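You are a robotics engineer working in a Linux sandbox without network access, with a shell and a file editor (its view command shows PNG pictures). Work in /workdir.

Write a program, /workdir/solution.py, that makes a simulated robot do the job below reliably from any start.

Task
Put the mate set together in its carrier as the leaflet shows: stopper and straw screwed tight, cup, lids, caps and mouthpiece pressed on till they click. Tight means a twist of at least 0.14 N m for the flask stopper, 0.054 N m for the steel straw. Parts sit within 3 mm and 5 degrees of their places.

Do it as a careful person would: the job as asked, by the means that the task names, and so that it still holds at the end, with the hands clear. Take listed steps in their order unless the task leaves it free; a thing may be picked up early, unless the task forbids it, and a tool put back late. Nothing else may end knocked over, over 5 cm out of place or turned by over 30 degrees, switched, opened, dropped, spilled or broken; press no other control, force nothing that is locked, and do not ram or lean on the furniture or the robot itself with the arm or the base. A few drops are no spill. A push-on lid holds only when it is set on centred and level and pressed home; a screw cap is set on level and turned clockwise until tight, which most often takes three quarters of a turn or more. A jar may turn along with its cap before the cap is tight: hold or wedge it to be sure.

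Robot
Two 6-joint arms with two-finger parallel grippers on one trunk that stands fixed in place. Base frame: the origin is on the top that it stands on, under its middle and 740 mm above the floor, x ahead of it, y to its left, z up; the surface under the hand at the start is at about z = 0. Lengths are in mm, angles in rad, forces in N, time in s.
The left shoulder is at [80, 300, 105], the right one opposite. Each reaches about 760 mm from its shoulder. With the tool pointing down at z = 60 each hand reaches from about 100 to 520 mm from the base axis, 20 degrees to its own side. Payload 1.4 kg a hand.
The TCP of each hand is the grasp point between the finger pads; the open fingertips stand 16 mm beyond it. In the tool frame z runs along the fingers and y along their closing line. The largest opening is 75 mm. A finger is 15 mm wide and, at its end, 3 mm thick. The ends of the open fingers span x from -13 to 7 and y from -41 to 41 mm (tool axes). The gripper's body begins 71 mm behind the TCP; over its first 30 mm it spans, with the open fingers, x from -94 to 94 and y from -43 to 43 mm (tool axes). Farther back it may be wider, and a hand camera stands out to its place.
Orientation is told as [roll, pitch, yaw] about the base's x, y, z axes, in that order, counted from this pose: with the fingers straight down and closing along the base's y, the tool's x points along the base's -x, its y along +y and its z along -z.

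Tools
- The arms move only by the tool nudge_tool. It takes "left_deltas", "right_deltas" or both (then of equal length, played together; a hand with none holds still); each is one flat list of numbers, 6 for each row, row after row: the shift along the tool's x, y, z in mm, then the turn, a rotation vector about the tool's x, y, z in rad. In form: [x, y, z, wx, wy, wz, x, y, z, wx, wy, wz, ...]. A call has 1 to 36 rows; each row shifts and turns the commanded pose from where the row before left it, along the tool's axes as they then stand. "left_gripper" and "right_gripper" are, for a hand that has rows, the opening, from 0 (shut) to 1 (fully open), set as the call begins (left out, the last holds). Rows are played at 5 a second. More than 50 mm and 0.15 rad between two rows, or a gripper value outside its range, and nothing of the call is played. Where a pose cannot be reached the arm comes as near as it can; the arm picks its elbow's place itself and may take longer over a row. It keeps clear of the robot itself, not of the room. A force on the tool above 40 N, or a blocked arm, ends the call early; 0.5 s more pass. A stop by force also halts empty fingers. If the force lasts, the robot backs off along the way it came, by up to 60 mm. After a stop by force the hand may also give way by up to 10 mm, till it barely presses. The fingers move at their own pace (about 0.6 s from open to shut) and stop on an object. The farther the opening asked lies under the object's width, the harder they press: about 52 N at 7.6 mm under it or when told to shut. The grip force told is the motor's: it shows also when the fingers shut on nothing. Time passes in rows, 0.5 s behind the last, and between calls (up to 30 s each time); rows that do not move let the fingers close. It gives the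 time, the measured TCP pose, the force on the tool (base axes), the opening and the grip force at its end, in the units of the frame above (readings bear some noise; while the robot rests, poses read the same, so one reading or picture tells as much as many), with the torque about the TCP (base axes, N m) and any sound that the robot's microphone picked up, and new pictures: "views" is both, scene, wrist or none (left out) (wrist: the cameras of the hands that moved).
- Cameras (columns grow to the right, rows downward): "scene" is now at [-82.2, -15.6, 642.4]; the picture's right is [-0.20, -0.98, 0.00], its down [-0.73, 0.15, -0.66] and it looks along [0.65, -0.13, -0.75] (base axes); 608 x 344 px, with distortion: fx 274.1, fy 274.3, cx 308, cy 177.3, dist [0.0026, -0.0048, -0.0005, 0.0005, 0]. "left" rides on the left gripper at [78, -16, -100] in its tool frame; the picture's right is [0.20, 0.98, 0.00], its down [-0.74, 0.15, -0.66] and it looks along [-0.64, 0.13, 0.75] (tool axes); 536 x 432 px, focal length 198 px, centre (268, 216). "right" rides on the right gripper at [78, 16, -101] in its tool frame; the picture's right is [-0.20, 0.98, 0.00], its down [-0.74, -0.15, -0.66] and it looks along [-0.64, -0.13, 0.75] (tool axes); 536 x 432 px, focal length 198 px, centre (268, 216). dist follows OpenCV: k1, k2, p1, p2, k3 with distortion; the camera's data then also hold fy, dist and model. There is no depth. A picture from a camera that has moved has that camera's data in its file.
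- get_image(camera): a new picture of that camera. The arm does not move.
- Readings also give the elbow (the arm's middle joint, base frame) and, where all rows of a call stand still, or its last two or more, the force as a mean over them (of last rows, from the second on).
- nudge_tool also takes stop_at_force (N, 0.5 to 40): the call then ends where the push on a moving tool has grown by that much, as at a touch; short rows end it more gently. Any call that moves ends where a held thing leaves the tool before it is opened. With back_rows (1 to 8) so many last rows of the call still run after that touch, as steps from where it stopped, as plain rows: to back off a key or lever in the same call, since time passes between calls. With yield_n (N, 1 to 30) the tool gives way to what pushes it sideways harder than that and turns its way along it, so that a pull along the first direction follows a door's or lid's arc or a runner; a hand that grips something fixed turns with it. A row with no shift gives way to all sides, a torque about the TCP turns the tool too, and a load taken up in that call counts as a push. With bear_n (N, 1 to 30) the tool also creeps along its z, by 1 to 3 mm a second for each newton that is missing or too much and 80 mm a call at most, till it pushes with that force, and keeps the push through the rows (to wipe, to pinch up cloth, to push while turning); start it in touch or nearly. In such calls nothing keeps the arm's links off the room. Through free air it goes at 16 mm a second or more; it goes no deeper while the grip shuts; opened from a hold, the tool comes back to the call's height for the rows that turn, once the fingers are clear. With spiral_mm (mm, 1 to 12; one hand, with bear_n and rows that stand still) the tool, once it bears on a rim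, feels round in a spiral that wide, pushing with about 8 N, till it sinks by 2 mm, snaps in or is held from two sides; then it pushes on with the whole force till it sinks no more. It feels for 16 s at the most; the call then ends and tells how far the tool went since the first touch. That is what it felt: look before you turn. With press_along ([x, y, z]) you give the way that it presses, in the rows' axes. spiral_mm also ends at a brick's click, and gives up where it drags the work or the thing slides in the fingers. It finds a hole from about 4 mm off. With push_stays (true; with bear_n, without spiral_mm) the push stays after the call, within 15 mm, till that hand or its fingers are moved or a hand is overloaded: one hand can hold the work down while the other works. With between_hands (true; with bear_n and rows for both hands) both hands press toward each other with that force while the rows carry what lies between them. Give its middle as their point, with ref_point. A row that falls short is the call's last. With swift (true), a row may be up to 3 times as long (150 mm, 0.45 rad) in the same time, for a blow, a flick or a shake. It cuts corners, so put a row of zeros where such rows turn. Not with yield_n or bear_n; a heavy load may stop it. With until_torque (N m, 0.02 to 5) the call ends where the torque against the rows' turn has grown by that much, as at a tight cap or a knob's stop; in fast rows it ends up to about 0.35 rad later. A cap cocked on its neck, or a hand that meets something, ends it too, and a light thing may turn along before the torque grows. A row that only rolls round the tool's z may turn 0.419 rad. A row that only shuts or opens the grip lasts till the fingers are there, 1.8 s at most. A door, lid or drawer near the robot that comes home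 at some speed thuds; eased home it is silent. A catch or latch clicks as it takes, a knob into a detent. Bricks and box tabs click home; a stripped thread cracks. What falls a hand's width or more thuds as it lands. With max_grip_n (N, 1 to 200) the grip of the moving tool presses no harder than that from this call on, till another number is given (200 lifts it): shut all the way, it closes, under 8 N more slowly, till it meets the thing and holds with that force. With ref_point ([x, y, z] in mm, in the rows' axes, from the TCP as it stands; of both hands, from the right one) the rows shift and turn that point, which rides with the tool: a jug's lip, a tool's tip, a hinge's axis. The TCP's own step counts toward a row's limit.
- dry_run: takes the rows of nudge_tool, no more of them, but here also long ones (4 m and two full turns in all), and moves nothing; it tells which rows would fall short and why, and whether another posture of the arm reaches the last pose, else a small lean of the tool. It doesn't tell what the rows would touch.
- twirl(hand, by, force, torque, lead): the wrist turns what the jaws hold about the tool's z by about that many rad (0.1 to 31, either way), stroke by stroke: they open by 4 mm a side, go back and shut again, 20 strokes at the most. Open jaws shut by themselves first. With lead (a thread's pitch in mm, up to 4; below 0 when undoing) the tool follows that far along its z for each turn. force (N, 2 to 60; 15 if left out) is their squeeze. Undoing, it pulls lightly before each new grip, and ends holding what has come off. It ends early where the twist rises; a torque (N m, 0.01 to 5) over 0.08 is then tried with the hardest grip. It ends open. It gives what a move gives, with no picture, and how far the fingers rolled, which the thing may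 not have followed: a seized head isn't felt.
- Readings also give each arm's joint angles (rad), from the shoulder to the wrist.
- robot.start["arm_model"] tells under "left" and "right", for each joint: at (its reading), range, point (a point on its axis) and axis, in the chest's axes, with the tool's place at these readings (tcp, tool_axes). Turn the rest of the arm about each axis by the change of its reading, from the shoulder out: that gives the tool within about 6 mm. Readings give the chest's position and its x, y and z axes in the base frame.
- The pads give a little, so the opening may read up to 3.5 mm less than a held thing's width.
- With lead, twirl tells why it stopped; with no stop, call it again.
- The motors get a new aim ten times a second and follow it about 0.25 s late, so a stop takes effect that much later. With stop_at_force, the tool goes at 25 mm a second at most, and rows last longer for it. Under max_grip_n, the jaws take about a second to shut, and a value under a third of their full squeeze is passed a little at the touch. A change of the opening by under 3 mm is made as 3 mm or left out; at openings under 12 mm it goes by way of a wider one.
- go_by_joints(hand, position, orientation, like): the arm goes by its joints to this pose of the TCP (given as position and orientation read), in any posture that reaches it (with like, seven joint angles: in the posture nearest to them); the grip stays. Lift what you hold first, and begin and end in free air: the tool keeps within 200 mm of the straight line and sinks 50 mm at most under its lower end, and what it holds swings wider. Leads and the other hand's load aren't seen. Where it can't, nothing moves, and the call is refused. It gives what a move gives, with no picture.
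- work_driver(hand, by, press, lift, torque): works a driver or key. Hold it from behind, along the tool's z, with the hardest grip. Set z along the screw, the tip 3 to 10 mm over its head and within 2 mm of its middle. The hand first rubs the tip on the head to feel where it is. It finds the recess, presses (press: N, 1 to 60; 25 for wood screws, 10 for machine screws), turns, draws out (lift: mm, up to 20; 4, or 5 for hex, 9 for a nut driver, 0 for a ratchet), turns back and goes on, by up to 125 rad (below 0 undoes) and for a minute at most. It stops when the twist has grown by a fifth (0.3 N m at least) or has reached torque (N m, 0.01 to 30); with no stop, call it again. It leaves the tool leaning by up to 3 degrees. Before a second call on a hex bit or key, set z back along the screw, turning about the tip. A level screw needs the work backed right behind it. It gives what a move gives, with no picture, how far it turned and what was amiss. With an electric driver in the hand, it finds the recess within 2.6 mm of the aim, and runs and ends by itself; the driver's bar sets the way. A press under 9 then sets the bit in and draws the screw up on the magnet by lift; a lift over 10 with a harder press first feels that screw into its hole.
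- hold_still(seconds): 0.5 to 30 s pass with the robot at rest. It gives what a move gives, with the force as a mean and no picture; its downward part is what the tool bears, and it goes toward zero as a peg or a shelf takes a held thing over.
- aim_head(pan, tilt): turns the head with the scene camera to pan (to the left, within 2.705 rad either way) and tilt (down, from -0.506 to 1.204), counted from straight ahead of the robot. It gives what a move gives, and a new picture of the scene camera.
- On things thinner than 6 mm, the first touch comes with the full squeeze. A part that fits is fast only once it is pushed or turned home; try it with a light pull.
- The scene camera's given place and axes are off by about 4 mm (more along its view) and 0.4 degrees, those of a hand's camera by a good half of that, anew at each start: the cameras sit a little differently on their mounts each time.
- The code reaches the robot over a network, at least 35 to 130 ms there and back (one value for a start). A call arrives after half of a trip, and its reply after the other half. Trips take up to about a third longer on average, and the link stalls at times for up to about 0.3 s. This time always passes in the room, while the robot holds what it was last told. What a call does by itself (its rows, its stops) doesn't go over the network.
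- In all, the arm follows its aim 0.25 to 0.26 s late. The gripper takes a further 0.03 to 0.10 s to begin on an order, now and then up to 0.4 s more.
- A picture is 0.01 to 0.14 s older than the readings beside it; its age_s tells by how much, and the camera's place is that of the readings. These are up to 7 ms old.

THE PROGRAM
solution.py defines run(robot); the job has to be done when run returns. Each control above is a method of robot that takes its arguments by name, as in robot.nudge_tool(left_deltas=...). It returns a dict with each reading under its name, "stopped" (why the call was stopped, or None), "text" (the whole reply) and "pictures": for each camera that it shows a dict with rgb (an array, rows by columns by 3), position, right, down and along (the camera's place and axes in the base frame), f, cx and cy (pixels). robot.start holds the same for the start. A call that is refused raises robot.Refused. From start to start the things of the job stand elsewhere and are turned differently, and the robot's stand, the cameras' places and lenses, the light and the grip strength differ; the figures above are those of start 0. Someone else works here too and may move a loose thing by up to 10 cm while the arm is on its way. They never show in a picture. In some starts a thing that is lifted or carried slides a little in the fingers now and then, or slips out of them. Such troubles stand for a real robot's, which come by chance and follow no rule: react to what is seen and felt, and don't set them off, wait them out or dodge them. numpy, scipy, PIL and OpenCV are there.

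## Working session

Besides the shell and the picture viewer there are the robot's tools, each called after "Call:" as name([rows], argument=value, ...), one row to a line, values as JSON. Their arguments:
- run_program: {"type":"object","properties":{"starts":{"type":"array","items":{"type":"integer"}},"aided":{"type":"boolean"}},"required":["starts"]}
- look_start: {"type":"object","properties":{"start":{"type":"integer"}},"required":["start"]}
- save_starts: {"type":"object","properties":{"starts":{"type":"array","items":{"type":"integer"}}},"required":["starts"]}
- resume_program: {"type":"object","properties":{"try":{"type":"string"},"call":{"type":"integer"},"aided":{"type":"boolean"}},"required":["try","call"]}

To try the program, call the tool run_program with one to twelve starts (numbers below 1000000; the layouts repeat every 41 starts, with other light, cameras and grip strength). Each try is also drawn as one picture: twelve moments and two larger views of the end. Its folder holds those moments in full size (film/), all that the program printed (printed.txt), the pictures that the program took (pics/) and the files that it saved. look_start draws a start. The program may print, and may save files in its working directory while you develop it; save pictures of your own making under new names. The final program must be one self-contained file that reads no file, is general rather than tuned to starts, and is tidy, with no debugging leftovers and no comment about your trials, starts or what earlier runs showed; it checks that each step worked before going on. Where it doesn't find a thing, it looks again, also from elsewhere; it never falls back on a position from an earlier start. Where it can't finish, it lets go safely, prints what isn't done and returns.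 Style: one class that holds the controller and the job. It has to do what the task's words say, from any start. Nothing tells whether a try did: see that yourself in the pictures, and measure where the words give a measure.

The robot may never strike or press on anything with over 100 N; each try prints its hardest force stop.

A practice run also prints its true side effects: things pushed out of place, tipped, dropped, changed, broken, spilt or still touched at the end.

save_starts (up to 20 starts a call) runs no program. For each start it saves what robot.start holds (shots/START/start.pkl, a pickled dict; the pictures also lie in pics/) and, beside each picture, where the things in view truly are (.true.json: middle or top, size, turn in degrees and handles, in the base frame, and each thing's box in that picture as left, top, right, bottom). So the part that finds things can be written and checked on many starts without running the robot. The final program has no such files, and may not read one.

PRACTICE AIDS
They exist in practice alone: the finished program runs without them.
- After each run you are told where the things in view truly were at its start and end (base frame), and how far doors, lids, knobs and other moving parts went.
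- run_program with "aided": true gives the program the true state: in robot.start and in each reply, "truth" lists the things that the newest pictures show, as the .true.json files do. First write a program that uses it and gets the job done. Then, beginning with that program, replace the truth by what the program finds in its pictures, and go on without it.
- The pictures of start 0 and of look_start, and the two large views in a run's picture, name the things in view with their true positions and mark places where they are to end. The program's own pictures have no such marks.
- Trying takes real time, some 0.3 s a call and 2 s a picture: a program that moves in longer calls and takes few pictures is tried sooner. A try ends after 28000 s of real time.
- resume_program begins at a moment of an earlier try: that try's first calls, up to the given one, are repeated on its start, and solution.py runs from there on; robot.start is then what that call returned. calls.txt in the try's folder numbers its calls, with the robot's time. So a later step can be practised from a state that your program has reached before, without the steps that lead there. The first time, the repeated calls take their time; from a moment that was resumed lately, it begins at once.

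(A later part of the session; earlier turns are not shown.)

```bash
cd /workdir && cat src/50_seeing.py
```

```text
    # -------------------------------------------------------------------------------------------------------- seeing

    def view_from(self, camera, picture):
        """A view, with the robot's parts as they stand in its way."""
        view = new_view(camera, picture)
        if camera in HANDS:
            view.mount = self.mounts.setdefault(camera, np.linalg.inv(self.read_frame(camera)) @ view.mount)
        self.pin(view)
        return view

    def pin(self, view):
        """Notes in a view where its camera and the robot's parts are now thought to be."""
        view.lens = self.lens(view)
        view.robot = self.robot_solids(view.camera)

    def lens(self, view, state=None):
        """The true frame of the camera that took a view."""
        carrier = self.where(view.camera if view.camera in HANDS else None, state)
        return carrier @ view.mount @ displaced(self.unknowns((view.camera, "camera"), state))

    def robot_solids(self, camera):
        """The grippers' blocks and the balls of the robot's other parts that may hide things from a camera."""
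        blocks, balls = [], [BODY_BALLS]
        for hand in HANDS:
            t = self.where(hand)
            blocks += [to_world(t, block) for block in hand_blocks(hand, self.opening[hand])]
            centres, radii, _ = self.balls(hand, self.true_joints(hand, t), self.opening[hand])
            count = len(hand_balls(hand, 0)) + sum(map(len, ARM_BALLS))
            balls.append(np.c_[centres, radii][np.r_[:sum(map(len, ARM_BALLS)), count - (hand != camera):count]])
        return SimpleNamespace(blocks=blocks, planes=[planes_of(block) - [0, 0, 0, 1.2] for block in blocks], balls=np.concatenate(balls))

    def hidden(self, solids, eye, points, without=()):
        """Whether the robot's solids or the things hide these points from the place eye."""
        hidden = np.zeros(len(points), bool)
        if solids:
            hidden = behind_balls(solids.balls[:, :3], solids.balls[:, 3], eye, points)
            for planes in solids.planes:
                hidden |= behind_planes(planes, eye, points)
        for name in self.things:
            form, t = SHAPES[name], self.where(name)
            bound = to_world(t, [[0, 0, form.height / 2]]), np.hypot(form.radius, form.height / 2)
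            near = np.flatnonzero(behind_balls(*bound, eye, points) & ~hidden)
            if name not in without and len(near):
                hidden[near] = behind_shape(form, to_local(t, eye), to_local(t, points[near]))
        return hidden

    def visible_samples(self, view, name, seen_at, t, without=None):
        """The edge samples that show of a thing at the frame t, which is seen_at in the camera's frame."""
        form, eye = SHAPES[name], np.linalg.inv(seen_at)[:3, 3]
        samples = contours(form, eye)
        points = samples[:, :3] + 0.3 * unit(samples[:, 6:9] + samples[:, 12:15])
        shown = in_picture(view, to_world(seen_at, points)) & ~behind_shape(form, eye, points)
        if name not in HANDS:
            shown[shown] = ~self.hidden(view.robot, to_world(t, eye), to_world(t, points[shown]), without or [name])
        return samples[shown]

    def visible_trace(self, view, name, seen_at):
        samples = self.visible_samples(view, name, seen_at, self.where(name))
        return traced(view, samples, seen_at, 0.6) if len(samples) >= 8 else None

    def misfit(self, view, name, seen_at, state):
        """The shift and turn from seen_at to where the state puts a thing in the camera's frame, and its derivative."""
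        states = state + np.r_[np.zeros((1, len(state))), 1e-5 * np.eye(len(state))]
        t = np.linalg.inv(self.lens(view, states) @ seen_at) @ self.where(name, states)
        steps = np.c_[t[:, :3, 3], rotation_vector(t[:, :3, :3])]
        return steps[0], (steps[1:] - steps[0]).T / 1e-5

    def fit(self, view, name):
        """Fits a thing's edges in a view."""
        seen_at = np.linalg.inv(self.lens(view)) @ self.where(name)
        trace = self.visible_trace(view, name, seen_at)
        if trace is None:
            return None
        _, rates = self.misfit(view, name, seen_at, self.mean)
        spread = rates @ self.cov @ rates.T + np.diag(np.square([0.3] * 3 + [0.002] * 3))
        start, step = seen_at, rough_step(view, trace, spread, self.rng)
        for reach in (3, 2, 2):
            seen_at = start @ displaced(step)
            trace = self.visible_trace(view, name, seen_at)
            if trace is None:
                return None
            offsets, trust = nearest_edges(view, trace, reach)
            outward = (trace.stuffs[:, 0] == 0) * 1.0 - (trace.stuffs[:, 1] == 0)
            rates = np.c_[np.einsum("ni,nij->nj", trace.normal, trace.rates), outward]
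            change, prior = np.zeros(7), np.pad(np.linalg.inv(spread), (0, 1)) + np.diag([0] * 6 + [1 / 0.25 ** 2])
            for width in (1.5, 1.0, 0.7, 0.6):
                weights = trust / (1 + ((offsets - rates @ change) / width) ** 2) ** 2 / 0.4 ** 2 / np.sqrt(1 + len(trust) / 15)
                information, pull = rates.T * weights @ rates, rates.T * weights @ offsets
                change = np.linalg.solve(information + prior, pull - prior @ np.r_[step, 0])
            step = step + change[:6]
        shared = information[:6, 6] / (information[6, 6] + prior[6, 6])
        agreeing = np.minimum(trust * 2, 1) * ramp(np.abs(offsets - rates @ change), 1.2, 0.6)
        surprise = np.sqrt(step @ prior[:6, :6] @ step)
        return SimpleNamespace(seen_at=seen_at, information=information[:6, :6] - np.outer(shared, information[6, :6]),
                               pull=pull[:6] - shared * pull[6], support=agreeing.mean(), count=len(trust),
                               good=agreeing.mean() > 0.5 + 2 / len(trust) and surprise < 5,
                               surprise=surprise, trace=trace, agreeing=agreeing)

    def absorb(self, view, name, fit):
        """Updates the filter with a fit."""
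        floor = np.diag(np.square([0.08 + 0.0006 * np.linalg.norm(fit.seen_at[:3, 3])] * 3 + [0.1 * DEG] * 3))
        soften = np.linalg.inv(np.eye(6) + fit.information @ floor)
        information, pull, state = soften @ fit.information, soften @ fit.pull, self.mean
        for _ in range(2):
            step, rates = self.misfit(view, name, fit.seen_at, state)
            gain = self.cov @ rates.T @ np.linalg.inv(np.eye(6) + information @ rates @ self.cov @ rates.T)
            state = self.mean + gain @ (pull - information @ (step + rates @ (self.mean - state)))
        cov = self.cov - gain @ information @ rates @ self.cov
        self.mean, self.cov = state, (cov + cov.T) / 2

    def observe(self, view, names=None, without=None):
        """Fits the things in a view, the plainest first, and takes in the fits that are borne out."""
        def plainness(name):
            return SHAPES[name].radius * SHAPES[name].height / np.sum((self.where(name) - view.lens)[:3, 3] ** 2)

        fits = {}
        for name in names or sorted(set(self.things) - {without}, key=plainness, reverse=True):
            fit = fits[name] = self.fit(view, name)
            if fit and fit.good:
                self.absorb(view, name, fit)
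                self.pin(view)
                self.missed.discard(name)
                if name in self.fallen and self.things[name].parent:
                    self.fallen.discard(name)
            elif fit and fit.count >= 25 and fit.support < GONE and (view.camera in HANDS or name in LANDMARKS):
                self.missed.add(name)
        return {name: fit for name, fit in fits.items() if fit}

    def likely_places(self, name, probe, views, around, count):
        """Scores and frames of places where the views show a thing's probe: a patch of a stuff at some height."""
        form, pitch = SHAPES[name], 4.0
        stuff, (x, y, height), sides, out = probe
        length, width = max(sides), min(sides)
        low, high = np.array([[0, -880], [780, 880]])
        if around is not None:
            low, high = np.clip(around[:2] + np.array([[-1], [1]]) * (around[2] + 1.5 * form.radius + 20), low, high)
        grid = np.stack(np.meshgrid(*(np.arange(a, b + 1, pitch) for a, b in zip(low, high))), -1)
        votes, voters = np.zeros((2,) + grid.shape[:2], np.float32)
        for view in views:
            eye = view.lens[:3, 3]
            points = np.dstack([grid + out * unit(eye[:2] - grid), np.full(votes.shape, height)])
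            ahead = to_local(view.lens, points)
            at = pixels(view, ahead)
            shown = view.weight * in_picture(view, ahead) * sampled(view.free, at)
            votes += shown * sampled(view.odds[STUFFS.index(stuff)], at)
            voters += shown
        votes /= voters + 0.3
        gaps = prism_gaps(np.dstack([grid, np.full(votes.shape, 5)]), 0, 0, self.obstacles(without=self.family(name)) + FIXTURES, 50)
        allowed = (gaps > 0.8 * min(form.radius, 25)) & (grid[..., 0] > 65) & (np.hypot(grid[..., 0] - 60, np.abs(grid[..., 1]) - 300) < 730)
        if around is not None:
            allowed &= np.linalg.norm(grid - around[:2], axis=-1) < around[2] + np.hypot(x, y)
        rim, yaws = min(width, 25) + 6, np.arange(*YAWS.get(name, (0, np.pi)), 12 / length) if length > width else np.zeros(1)
        reach = int((length + rim) / pitch) + 2
        cells, scores = np.mgrid[-reach:reach + 1, -reach:reach + 1].T * pitch, []
        for yaw in yaws:
            outside = np.linalg.norm(np.maximum(np.abs(cells @ spin(2, yaw)[:2, :2]) - sides + width, 0), axis=-1) - width
            inner, outer = ramp(outside, 2, -2), ramp(outside, 0, 4) * ramp(outside, rim + 4, rim)
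            if stuff == "edge":
                inner, outer = ramp(np.abs(outside), 5, 1), ramp(outside, -5, -9) * 1.0
            scores.append(cv2.filter2D(votes, -1, inner / inner.sum() - (0.7 if stuff != "edge" else 1.2) * outer / outer.sum()) * allowed)
        score, yaws = np.max(scores, 0), yaws[np.argmax(scores, 0)]
        peaks = np.argwhere((score >= cv2.dilate(score, np.ones((2 * int(width / pitch) + 3,) * 2))) & (score > 0.02))
        return [(score[row, column], standing(*grid[row, column], yaws[row, column]) @ frame([-x, -y, 0]))
                for row, column in peaks[np.argsort(-score[tuple(peaks.T)])[:count]]]

    def unexplained(self, view, name):
        """A mask of a view that is dim where the robot or a known thing outside the named one's family shows."""
        mask = np.ones(view.light.shape[:2], np.float32)
        hulls = [(outline_of(other, self.where(other)), 0.05) for other in set(self.things) - set(self.family(name))]
        balls = view.robot.balls[:, None]
        hulls += [(points, 0.0) for points in view.robot.blocks + list(balls[..., :3] + balls[..., 3:] * CIRCLE @ view.lens[:3, :3].T)]
        for points, value in hulls:
            ahead = to_local(view.lens, points)
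            ahead = ahead[ahead[:, 2] > 10]
            if len(ahead) > 2:
                cv2.fillConvexPoly(mask, cv2.convexHull(pixels(view, ahead).clip(-9999, 9999).round().astype(np.int32)), value)
        return cv2.erode(mask, np.ones((3, 3)))

    def best_shift(self, name, views, t, pitch, blur):
        """The score and the frame of the best level shift of a thing from the frame t, judged in all views."""
        shifts = np.c_[np.mgrid[-4:5, -4:5].reshape(2, -1).T * pitch, np.zeros(81)]
        total, weight = np.zeros(81), 0.5
        for view in views:
            seen_at = np.linalg.inv(view.lens) @ t
            samples = self.visible_samples(view, name, seen_at, t, self.family(name))
            if len(samples) >= 8:
                share = view.weight * min(len(samples) / (0.4 * len(SHAPES[name].edges)), 1)
                samples = samples[::len(samples) // 70 + 1]
                trace = traced(view, samples, seen_at)
                places = pixels(view, to_local(view.lens, to_world(t, samples[:, :3]) + shifts[:, None]))
                free = 0.2 + 0.8 * sampled(view.free, places)
                total += share * (free * edge_scores(*blurred(view, trace, blur), trace, places, 0.5 + blur)).mean(1)
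                weight += share * free.mean()
        return total.max() / weight, frame(shifts[np.argmax(total)]) @ t

    def candidates(self, name, views, around=None, count=3):
        """Scores and frames of the places where the views may show a thing standing on the table, the best first."""
        form, found = SHAPES[name], []
        pitch, turn = np.clip(form.radius / 6, 2.0, 7), min(10 / form.radius, 0.4)
        for view in views:
            view.free = self.unexplained(view, name)
        yaws = {"carrier": (0, np.pi), "filter": (0, 1.05, 2.1)}.get(name, [0])
        rough = [(vote, *self.best_shift(name, views, t @ standing(0, 0, yaw), pitch, 1.5))
                 for vote, t in self.likely_places(name, form.probe, views, around, 3 if name == "carrier" else 7) for yaw in yaws]
        for vote, _, t in sorted(rough, key=lambda row: -row[0] - row[1])[:count]:
            score, t = max((self.best_shift(name, views, t @ standing(0, 0, turn * part), pitch / 3, 0.9)
                            for part in ((-1, -0.5, 0, 0.5, 1) if form.radius > 50 else (0,))), key=lambda pair: pair[0])
            found.append((score + vote, t))
        return sorted(found, key=lambda pair: -pair[0])

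    def fallen_candidates(self, name, views, around=None, count=3):
        """Scores and frames of the best postures of a fallen part at the places where the views may show it."""
        def best_turned(place, yaws, pitch, blur):
            score, t = max((self.best_shift(name, views, place @ standing(0, 0, yaw) @ rest, pitch, blur) for yaw in yaws),
                           key=lambda pair: pair[0])
            return score, t @ np.linalg.inv(rest)

        form, look, found = SHAPES[name], FALLEN[name], []
        pitch, turn = max(form.radius / 6, 3.0), min(12 / form.height, 0.4)
        for view in views:
            view.free = self.unexplained(view, name)
        probe = look.stuff, (0, 0, form.radius), (form.radius, form.radius), 0
        for vote, spot in self.likely_places(name, probe, views, around, count):
            for lean in look.leans:
                rest = leaning(name, lean)
                for yaws in np.array_split(np.arange(0, 2 * np.pi, turn), 4) if lean < 3 else [[0]]:
                    score, place = best_turned(spot, yaws, pitch, 2.5)
                    for fine in (0.6, 0.3, 0.15):
                        score, place = best_turned(place, np.arange(-1, 2) * fine * turn, fine * pitch / 2, 0.7 + 1.5 * fine)
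                    found.append((score + vote, place @ rest))
        return sorted(found, key=lambda pair: -pair[0])

    def evidence(self, name, views, t):
        """By how many edge samples close views speak more for than against a part being at about the frame t."""
        def net_support(seen_at):
            offsets, trust = nearest_edges(view, traced(view, samples, seen_at, 0.6), 2)
            return np.sum(np.minimum(2 * trust, 1) * ramp(np.abs(offsets), 1.8, 0.7) - 0.5)

        total = 0
        for view in views:
            best = np.linalg.inv(view.lens) @ t
            samples = self.visible_samples(view, name, best, t, [name])
            samples = samples[samples[:, 18] != samples[:, 19]]
            if len(samples) >= 8:
                for count, pitch in ((2, 1.8), (1, 0.7)):
                    best = max(frame(pitch * np.mgrid[-count:count + 1, -count:count + 1, :1].reshape(3, -1).T) @ best, key=net_support)
                total += net_support(best)
        return total

    # ------------------------------------------------------------------------------------------------------- finding

    def stand(self, name, t):
        """Records that a thing rests on the table at about the frame t."""
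        form, axes = SHAPES[name], block_diag(t[:3, :3], t[:3, :3])
        spread = [8, 8, 0.05, 0, 0, 6 / form.radius * bool(form.blocks)] if not lying(t) else [5, 5, 0.4, 0.015, 0.015, 6 / form.height]
        self.put(name, t, axes.T * np.square(spread) @ axes)
        for part, place in STORED.items():
            if name == "holder" and part not in self.things:
                self.put(part, t @ place, [0.5, 0.5, 0.5, 0.04, 0.04, 0], name)

    def identify(self, name, views, around):
        """Places a part in the posture that close views bear out best, if they bear out any."""
        frames = [t for _, t in self.candidates(name, views, around) + self.fallen_candidates(name, views, around, 3)[:9]]
        evidence = [self.evidence(name, views, t) for t in frames]
        if max(evidence, default=0) > 12:
            self.stand(name, frames[np.argmax(evidence)])

    def locate(self, names, views, around=None):
        """Searches the views for things, of those that are alike the plainest first; gives those that it newly placed."""
        placed = []
        for group in ALIKE:
            group = [name for name in group if name in names]
            while group:
                offers = [(score, name, t) for name in group for score, t in self.candidates(name, views, around)[:1]]
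                score, name, t = max(offers, key=lambda offer: offer[0], default=(0, None, None))
                if score < FOUND:
                    break
                group.remove(name)
                if name == "holder":
                    t = max((t, t @ standing(0, 0, np.pi)),
                            key=lambda t: self.best_shift("mouthpiece", views, t @ STORED["mouthpiece"], 2, 1.5)[0])
                marks = np.c_[[0, 60 * (SHAPES[name].radius > 50)], np.zeros((2, 2))]
                if name not in self.things or np.abs(to_world(t, marks) - to_world(self.where(name), marks)).max() > 10:
                    self.stand(name, t)
                    placed.append(name)
                (self.missed.discard if score > SURE else self.missed.add)(name)
        return placed

    def recheck(self, views):
        """Searches for the loose things that were missed, near where they stood; tells whether one was moved."""
        moved = []
        for name in sorted(name for name in self.missed - self.fallen if self.things[name].parent is None and upright(self.where(name))):
            spot = self.where(name)[:2, 3]
            found = self.locate([name], views + [self.overview(bearing_of(spot))], np.r_[spot, 130])
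            for view in views * len(found):
                self.observe(view, found)
            moved += found
        return bool(moved)

    def find(self, name):
        """Checks from the head that things stand as they did; a part that does not is looked for till it is found."""
        loose = "holder" if name in STORED and (name not in self.things or self.things[name].parent == "holder") else name
        self.pinch[name] = PARTS[name].pinch
        self.loosen_stack(name)
        if loose in self.things:
            self.observe(self.overview(0.6 * bearing_of(self.where(loose)[:2, 3])))
            if name in self.missed:
                self.missed.add(loose)
            self.recheck([])
        for thing in ("carrier", loose, name):
            if self.lost(thing):
                for hand in HANDS:
                    self.park(hand)
                self.search(thing, [self.overview(pan) for pan in (0.45, -0.45)])

    def search(self, name, views):
        """Looks closely at the places where a thing may be, and then at those that were least seen, till it is found."""
        middle = min(SHAPES[name].height / 2, 40) * UP
        last = [to_world(self.where(name), middle)] if name in self.things else []
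        leads, checked = [(SURE, spot) for spot in last], []
        seen = 9.0 * (prism_gaps(TABLE, 0, 0, self.obstacles(without=[name]) + FIXTURES, 20) < 10)
        nearness = np.exp(-(np.linalg.norm(TABLE[:, None] - TABLE, axis=-1) / 110) ** 2)
        for turn in range(24):
            for view in views:
                ahead = to_local(view.lens, TABLE)
                shown = in_picture(view, ahead) & ~self.hidden(view.robot, view.lens[:3, 3], TABLE, [name])
                seen += shown * view.focal[0] ** 2 / np.sum(ahead ** 2, 1)
            found = self.candidates(name, views, count=9)
            if name in self.fallen or (name in PARTS and turn > 3):
                found += self.fallen_candidates(name, views, count=4)
            leads += [(score - sum(np.linalg.norm(t[:3, 3] - spot) for spot in last) / 1500, to_world(t, middle))
                      for score, t in found if score > (FOUND if turn else 0.45)]
            leads = [lead for lead in leads if all(np.linalg.norm((lead[1] - spot)[:2]) > 30 for spot in checked)]
            if leads and turn % 4 < 3:
                checked.append(max(leads, key=lambda lead: lead[0])[1])
                views, around = self.look_around(name, checked[-1], 3), np.r_[checked[-1][:2], 60]
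                if self.lost(name) and name not in self.fallen:
                    self.locate([name], views, around)
                if self.lost(name) and name in PARTS:
                    self.identify(name, views, around)
                if not self.lost(name):
                    return
            else:
                least = np.argmax(nearness @ (np.exp(-seen / 0.4) / (1 + sum(np.sum((TABLE - spot) ** 2, 1) for spot in last) / 250 ** 2)))
                seen += 0.5 * nearness[least]
                views = self.look_around(name, TABLE[least], 1)
        raise RuntimeError(f"the {name} is not to be found")

    def look_around(self, name, target, count):
        """Views of a target from up to so many sides, taken by hands that stay higher than the named thing."""
        views, sides, height = [], [], SHAPES[name].height
        for hand in sorted(HANDS, key=lambda hand: -HANDS[hand] * target[1]):
            most = min(len(views) + 3, count)
            if len(views) < most:
                self.park(OTHER[hand])
                for pose, lens in zip(*self.viewpoints(hand, target, self.obstacles(hand), 120, 180 + 1.5 * height, 0.4, 1.1)):
                    side = bearing_of(lens - target)
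                    if (len(views) < most and min(pose[2], lens[2] - 25) > height + 18
                            and all(abs(wrapped(side - other)) > 0.5 for other in sides)
                            and not self.hidden(None, lens, target[None], self.missed | self.fallen | {name})[0] and self.passes(hand, pose)):
                        self.travel(hand, pose, WIDEST)
                        views += self.snap(hand)
                        self.observe(views[-1])
                        sides.append(side)
        return views

    def orient(self, name, views):
        """Turns the estimate of a flat thing, which looks alike from many sides, to the yaw that suits the views best."""
        t, parent = self.where(name), self.things[name].parent
        for view in views:
            view.free = np.ones(view.light.shape[:2], np.float32)
        yaws = wrapped(np.arange(20) * np.pi / 20, np.pi)
        scores = [sum(self.best_shift(name, [view], t @ standing(0, 0, yaw), 0.4, 0.8)[0] for view in views) for yaw in yaws]
        if abs(yaws[np.argmax(scores)]) > 0.2:
            self.put(name, t @ standing(0, 0, yaws[np.argmax(scores)]), [1, 1, 0.5, 0.01, 0.01, 0.1], parent)

    def snap(self, *hands):
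        """Views from the cameras of these hands."""
        reply = self.take_reading(self.robot.nudge_tool(views="wrist", **{hand + "_deltas": [0.0] * 6 for hand in hands}))
        return [self.view_from(hand, reply["pictures"][hand]) for hand in hands]

    def overview(self, pan, tilt=0.9):
        return self.view_from("scene", self.take_reading(self.robot.aim_head(pan=pan, tilt=tilt))["pictures"]["scene"])

    def survey(self):
        """Finds all things and, with them as landmarks, the errors of the arms."""
        pictures = self.robot.start["pictures"]
        for hand in HANDS:
            self.observe(self.view_from(hand, pictures[hand]), [hand])
        views = [self.view_from("scene", pictures["scene"])]
        for hand in HANDS:
            self.rise(hand, max(240 - self.where(hand)[2, 3], 10))
        for hand in HANDS:
            self.park(hand)
        views += [self.overview(pan) for pan in (0.45, -0.45, 0.0)]
        self.locate(LANDMARKS, views)
        for view in views[1:]:
            self.observe(view)
        for view in views:
            view.lens = self.lens(view)
        for hand in HANDS:
            views += self.tour(hand)
        self.locate(LANDMARKS + ["steel cup"], views)
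        for name in sorted(LANDMARKS + ["steel cup", "filter"], key=lambda name: -SHAPES[name].height):
            if self.lost(name):
                self.attempt(self.search, name, views)

    def tour(self, hand):
        """Views of the table from a hand, and one from the head of what the parked arm hides."""
        views = []
        for pose in sided(hand, TOUR):
            if self.room(hand, tool_frame([pose]), WIDEST, self.obstacles(hand))[0] > 15 and self.passes(hand, pose):
                self.travel(hand, pose, WIDEST)
                views += self.snap(hand)
                self.observe(views[-1])
                if len(views) == 2:
                    views.append(self.overview(0.9 * HANDS[hand], 1.0))
        self.park(hand)
        return views
```

```bash
cd /workdir && cat src/55_plans.py
```

```text
    # --------------------------------------------------------------------------------------------- choosing the grips

    def grasp_poses(self, hand, name, t, tilts=TILTS):
        """Poses, by tilt and by yaw, that grip a part at the frame t; the fingers close across a part that lies."""
        pinch = self.pinch[name]
        yaws = bearing_of(t[:3, 2]) + pinch.skew + np.array([0, np.pi]) if lying(t) else bearing_of(t[:3, 3] - arm_base(hand)) + SWINGS
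        return pinching(pinch, t, yaws, tilts[:, None])

    def spread_for(self, name):
        """The opening with which the fingers come to a part and leave it."""
        return min(self.pinch[name].width + 16, WIDEST)

    def top_over_pinch(self, name, t):
        return outline_of(name, t)[:, 2].max() - to_world(t, self.pinch[name].point)[2]

    def lift_of(self, name, t=None):
        """How far the open fingers rise from their grip on a part, here or at the frame t, till they clear its top."""
        return max(self.top_over_pinch(name, self.where(name) if t is None else t) + 21, 35)

    def parked_obstacles(self, hand, without):
        """What is in a hand's way while the other arm is parked."""
        return self.obstacles(without=without) + self.arm_prisms(OTHER[hand], tool_frame(sided(OTHER[hand], PARK)))

    def room_over(self, hand, name, t, poses, prisms):
        """For grasp poses by tilt and by yaw: the room over the part, with the hand tilted up to three steps more."""
        room = self.room(hand, tool_frame(poses + [0, 0, self.lift_of(name, t) + 3, 0, 0]), self.spread_for(name), prisms, enough=14)
        return np.max([room[np.minimum(np.arange(len(room)) + more, len(room) - 1)] - 2 * more for more in range(4)], 0)

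    def entry_of(self, name, goal):
        """The height over its goal at which a part is clear of all that stands on the goal's base."""
        return goal.depth + 14 + 16 * (name == "steel cup" and goal.depth > 0)

    def grasp_merits(self, hand, name, t, seated=False, firmness=0.25, tilts=TILTS):
        """Grasp poses and their merits: the room that they leave, there and lifted, their ease, view and strength."""
        poses, part = self.grasp_poses(hand, name, t, tilts), PARTS[name]
        prisms = np.array(self.parked_obstacles(hand, [name, part.base if seated else name]))
        prisms[prisms[:, 8] < outline_of(name, t)[:, 2].min() + 2, 8] -= 7
        room = np.min([self.room(hand, tool_frame(poses + [0, 0, z, 0, 0]), self.spread_for(name), prisms, enough=14)
                       for z in (0, self.entry_of(name, part) + 5 if seated else LIFT)] + [self.room_over(hand, name, t, poses, prisms)], 0)
        swings = wrapped(poses[..., 3] - bearing_of(t[:3, 3] - arm_base(hand)))
        ease = -4 * np.abs(poses[..., 4] - part.tilt) - 1.2 * np.abs(swings - 0.7 * (seated and part.fit == "screw"))
        lenses = (tool_frame(poses + [0, 0, self.lift_of(name, t) / 2, 0, 0]) @ MOUNTS[hand])[..., None, :3, 3]
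        sight = lenses + (to_world(t, self.pinch[name].point) - lenses) * np.linspace(0.1, 0.9, 7)[:, None]
        ease -= 7 * (prism_gaps(sight, 0, 0, prisms, 1).min(-1) < 0)
        if seated and part.fit == "push":
            ease -= firmness * (FIRMEST - self.strength(hand, tool_frame(poses)).clip(0, FIRMEST))
        return poses, np.where(room > 3, room + np.maximum(ease, -50), -99)

    def best_grip(self, name):
        """The hand and the pose that best grip a part on its seat and bear on it."""
        options = [(merits.max(), hand, poses.reshape(-1, 5)[np.argmax(merits)])
                   for hand in HANDS for poses, merits in [self.grasp_merits(hand, name, self.where(name), True, 1.3)]]
        merit, hand, pose = max(options, key=lambda option: option[0])
        if merit < -50:
            raise self.cramped(f"no room to grip the {name}")
        return hand, pose

    def legs(self, hand, name, start, spot=None):
        """The ways in which a hand can take a part from the frame start to its seat or to a spot, the best first."""
        part, seated = PARTS[name], spot is None
        picks, first = self.grasp_merits(hand, name, start)
        if first.max() < -50:
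            return []
        end = self.where(part.base) @ part.seat if seated else spot
        places, second = self.grasp_merits(hand, name, end, seated)
        merits = first[:, :, None] + second[:, None, :] + 2 * np.minimum(first[:, :, None], second[:, None, :])
        if name == "filter" and seated:
            turn = places[:, None, :, 3] - picks[:, :, None, 3] - heading(end) + heading(start)
            merits[np.abs(wrapped(turn, np.pi)) > 0.11] = -999
        legs = []
        for tilt, table in enumerate(merits):
            a, b = np.unravel_index(np.argmax(table), table.shape)
            if table[a, b] > -50:
                goal = part if seated else resting_place(None, spot)
                legs.append(SimpleNamespace(merit=table[a, b] / 4, hand=hand, pick=picks[tilt, a], place=places[tilt, b], goal=goal))
        return sorted(legs, key=lambda leg: -leg.merit)

    def passable(self, name, leg):
        """Whether there is a clear way for a leg's load."""
        load = self.load_of(name, np.linalg.inv(tool_frame(leg.pick)) @ self.where(name), upright(self.where(name)))
        start, goal = leg.pick + [0, 0, LIFT, 0, 0], leg.place + [0, 0, self.entry_of(name, leg.goal), 0, 0]
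        return self.route(leg.hand, start, goal, self.pinch[name].width, self.parked_obstacles(leg.hand, [name]), load, 200) is not None

    def free_spots(self, name):
        """Frames of some roomy places on the table for a part, apart from each other."""
        spots = np.array([[x, y, 5] for x in range(140, 520, 30) for y in range(-360, 361, 30)], float)
        gaps = prism_gaps(spots, SHAPES[name].radius, 0, self.obstacles(without=[name]) + FIXTURES, 70)
        order = np.argsort(0.1 * np.linalg.norm(spots - [300, 0, 0], axis=1) - gaps)
        chosen = []
        for spot in spots[order][gaps[order] > 20]:
            if len(chosen) < 12 and all(np.linalg.norm(spot - other) > 55 for other in chosen):
                chosen.append(spot)
        return [standing(*spot[:2], yaw) for spot in chosen for yaw in np.arange(0, np.pi, 0.8 if name == "filter" else 4)]

    def ways_down(self, hand, name):
        """Legs by which a hand can stand the part that it holds on the table."""
        tilt, legs = np.argmin(np.abs(TILTS - pose_of(np.linalg.inv(self.where(name)) @ self.where(hand))[4])), []
        for spot in self.free_spots(name):
            poses, merits = (table[tilt] for table in self.grasp_merits(hand, name, spot))
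            if merits.max() > -50:
                legs.append(SimpleNamespace(hand=hand, place=poses[np.argmax(merits)], goal=resting_place(None, spot)))
        return legs

    def plan(self, name):
        """The next leg of a part's way to its seat: straight there, or to a free spot from which it gets there."""
        if not upright(self.where(name)):
            return self.righting(name) or self.dislodging(name)
        direct = sorted((leg for hand in HANDS for leg in self.legs(hand, name, self.where(name))), key=lambda leg: -leg.merit)
        direct = next((leg for leg in direct[:6] if self.passable(name, leg)), None)
        if direct and (direct.merit > 5 or name in STORED):
            return direct
        return self.relay(name, self, direct.merit + 5 if direct else -50) or direct

    def relay(self, name, later, least=-50):
        """A leg, of more than the least merit, to a free spot from which a part gets to its seat in the later scene."""
        relays = []
        for spot in self.free_spots(name) if name != "straw" else []:
            onward = max((leg.merit for hand in HANDS for leg in later.legs(hand, name, spot)), default=-99)
            relays += [(min(leg.merit, onward) + 0.1 * (leg.merit + onward), leg) for hand in HANDS if onward > -50
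                       for leg in self.legs(hand, name, self.where(name), spot)[:2]]
        relays = sorted(relays, key=lambda pair: -pair[0])[:12]
        return next((leg for merit, leg in relays if merit > least and self.passable(name, leg)), None)

    def holds(self, hand, name, frames, seated=False):
        """Rows of pose, merit, the tilt that the hand would have with the part upright, and the number of the frame."""
        rows = []
        for number, t in enumerate(frames):
            poses, merits = self.grasp_merits(hand, name, t, seated, tilts=ALL_TILTS)
            lean = np.arctan2(t[0, 2] * np.cos(poses[..., 3]) + t[1, 2] * np.sin(poses[..., 3]), t[2, 2])
            rows += list(np.dstack([poses, merits, poses[..., 4] + lean, np.full(merits.shape, number)])[merits > -50])
        return np.reshape(rows, (-1, 8))

    def resting_frames(self, name, lean):
        """Frames at which a part can rest on the table with this lean."""
        yaws = np.arange(0, 2 * np.pi, np.pi / 8) if 0 < lean < 3 else [0]
        spots = self.free_spots(name)[::4 if name == "filter" else 1][:8]
        frames = [standing(*spot[:2, 3], yaw) @ leaning(name, lean) for spot in spots for yaw in yaws]
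        prisms = self.obstacles(without=[name]) + FIXTURES
        return [t for t in frames if prism_gaps(outline_of(name, t), 0, 0, prisms, 20).min() > 15]

    def righting(self, name):
        """The next leg for a fallen part: onto its foot, or else to where it can be taken for the leg after.

        The straw cannot stand, so it goes to its seat.
        """
        form, later = SHAPES[name], None
        tipping = np.arctan2(form.edges[form.edges[:, 2] < 0.5, 0].max(), form.height / 2)
        picks = {hand: self.holds(hand, name, [self.where(name)]) for hand in HANDS}
        for lean, slack in ((0, max(0.9 * tipping - 0.1, 0)), (FALLEN[name].leans[0], 0.15), (np.pi, 0))[:2 if lying(self.where(name)) else 3]:
            seated = name == "straw" and not lean
            frames = [self.seat_of(PARTS[name])] if seated else self.resting_frames(name, lean)
            places, onward, options = {hand: self.holds(hand, name, frames, seated) for hand in HANDS}, np.full(len(frames), -99.0), []
            for hand in HANDS if later else ():
                np.maximum.at(onward, places[hand][:, 7].astype(int), pairings(places[hand], later[0][hand], later[1])[0].max(1, initial=-99))
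            for hand, rows in places.items():
                if later:
                    rows[:, 5] = np.minimum(rows[:, 5], onward[rows[:, 7].astype(int)]) + 0.01 * rows[:, 5]
                merits, miss = pairings(picks[hand], rows, slack)
                options += [(merits[a, b], hand, picks[hand][a], rows[b], miss[a, b]) for a, b in np.argwhere(merits > -50)]
            for merit, hand, pick, place, miss in sorted(options, key=lambda option: -option[0])[:40:4]:
                seat = self.leaned_seat(name, place, place[6] - place[4] + miss)
                leg = SimpleNamespace(merit=merit, hand=hand, pick=pick[:5], place=place[:5], goal=PARTS[name] if seated else resting_place(None, seat))
                if self.passable(name, leg):
                    return leg
            later = places, slack
        return None

    def dislodging(self, name):
        """A leg that takes a part from where it lies too cramped for its proper grip, and lays it down in the open."""
        t, options = self.where(name), []
        for doubt, self.pinch[name] in odd_pinches(name) if lying(t) else ():
            options += [(row[5] - 5 * doubt, hand, self.pinch[name], row[:5]) for hand in HANDS for row in self.holds(hand, name, [t])]
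        seats = self.resting_frames(name, np.arccos(t[2, 2])) if options else []
        for _, hand, self.pinch[name], pick in sorted(options, key=lambda option: -option[0])[:18:3]:
            end, legs = int(np.cos(pick[3] - bearing_of(t[:3, 2]) - self.pinch[name].skew) < 0), []
            for seat in seats:
                poses, merits = self.grasp_merits(hand, name, seat, tilts=pick[4:])
                legs.append(SimpleNamespace(merit=merits[0, end], hand=hand, pick=pick, place=poses[0, end], goal=resting_place(None, seat)))
            for leg in sorted(legs, key=lambda leg: -leg.merit)[:2]:
                if leg.merit > -50 and self.passable(name, leg):
                    return leg
        return None

    def leaned_seat(self, name, pose, lean):
        """The frame of a part that touches the table under the fingertips at a pose, and leans toward its yaw."""
        t = standing(0, 0, pose[3]) @ leaning(name, lean)
        return frame((to_world(tool_frame(pose[:5]), PINCH * UP) - to_world(t, self.pinch[name].point)) * [1, 1, 0]) @ t

    def foreseen(self, name):
        """A copy of the job as it will stand when a part's turn has come."""
        later = copy.copy(self)
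        for key in ("things", "slots", "pinch", "missed", "fallen", "mean", "cov"):
            setattr(later, key, copy.copy(getattr(self, key)))
        for earlier in self.left[:self.left.index(name)]:
            later.put(earlier, self.place_of(earlier), np.zeros(6), PARTS[earlier].base)
        return later

    def sweep(self, hand, name, prisms, push=10):
        """The best stroke by which a hand that can push so hard turns a part, and a pose at which it can come and go."""
        poses, part = self.grasp_poses(hand, name, self.where(name)), PARTS[name]
        low, high, over = (self.room(hand, tool_frame(poses + [0, 0, z, 0, 0]), self.spread_for(name), prisms, enough=10) > 3
                           for z in (-part.rest, 14, self.lift_of(name) + 3))
        low &= self.strength(hand, tool_frame(poses)) > push
        best = SimpleNamespace(merit=-99, hand=hand, start=None, entry=None, turn=0, hold=None, push=push)
        for tilt, row in enumerate(poses):
            run, extra = 0, np.where(over[tilt:tilt + 4].any(0), over[tilt:tilt + 4].argmax(0), 999)
            for last, flag in enumerate(low[tilt] & high[tilt]):
                run = min(run + 1, 11) * flag
                turn, entry = (run - 1) * 0.2, min(range(last, last - run, -1), key=lambda k: extra[k], default=last)
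                merit = (min(turn, 1.6) + 0.2 * turn - 1.5 * abs(TILTS[tilt] - part.tilt) - 0.1 * abs(SWINGS[last] - turn / 2)
                         - 0.1 * extra[entry] + 0.14 * (push - 10))
                if run > 2 and merit > best.merit:
                    best.merit, best.start, best.entry, best.turn = merit, row[last], row[entry], turn
        return best

    def held_sweeps(self, hand, name):
        """Strokes by which a hand can turn a part while the other one holds the part's base from the side."""
        base, holder = PARTS[name].base, OTHER[hand]
        t, prisms = self.where(base), self.obstacles(without=self.family(base))
        outward = bearing_of(t[:3, 3] - arm_base(holder))
        poses = np.array([[*to_world(t, [0, 0, height]), outward + yaw, tilt]
                          for height in (95, 115, 135) for tilt in np.arange(0.9, 1.75, 0.15) for yaw in SWINGS])
        room = np.min([self.room(holder, tool_frame(poses) @ frame(-back * UP), WIDEST, prisms, enough=12) for back in (0, 25, 55)], 0)
        sweeps = []
        for k in self.rng.permutation(np.flatnonzero(room > 4))[:50]:
            sweep = self.sweep(hand, name, prisms + self.arm_prisms(holder, tool_frame(poses[k]), WIDEST))
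            sweep.hold, sweep.merit = poses[k], sweep.merit + 5 + room[k] / 20
            sweeps.append(sweep)
        return sweeps

    def best_sweep(self, name):
        """The best stroke for turning a part of those to which the hands find a way."""
        base = PARTS[name].base
        sweeps = [self.sweep(hand, name, self.parked_obstacles(hand, [name, base]), push)
                  for hand in HANDS for push in ((10, 16, 20, 24) if base == "flask" else (10,))]
        sweeps += [sweep for hand in HANDS if base == "flask" for sweep in self.held_sweeps(hand, name)]
        for sweep in sorted((sweep for sweep in sweeps if sweep.turn), key=lambda sweep: -sweep.merit):
            hand, holder = sweep.hand, OTHER[sweep.hand]
            ways = [(hand, self.raised(hand, sweep.entry, self.lift_of(name) + 3), self.spread_for(name), self.parked_obstacles(hand, []))]
            if sweep.hold is not None:
                ways.append((holder, pose_of(tool_frame(sweep.hold) @ frame(-55 * UP)), WIDEST,
                             self.obstacles() + self.arm_prisms(hand, tool_frame(sweep.entry), self.spread_for(name))))
            if all(self.route(mover, sided(mover, PARK), *way, None, 200) is not None for mover, *way in ways):
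                return sweep
        raise self.cramped(f"no room to turn the {name}")
```

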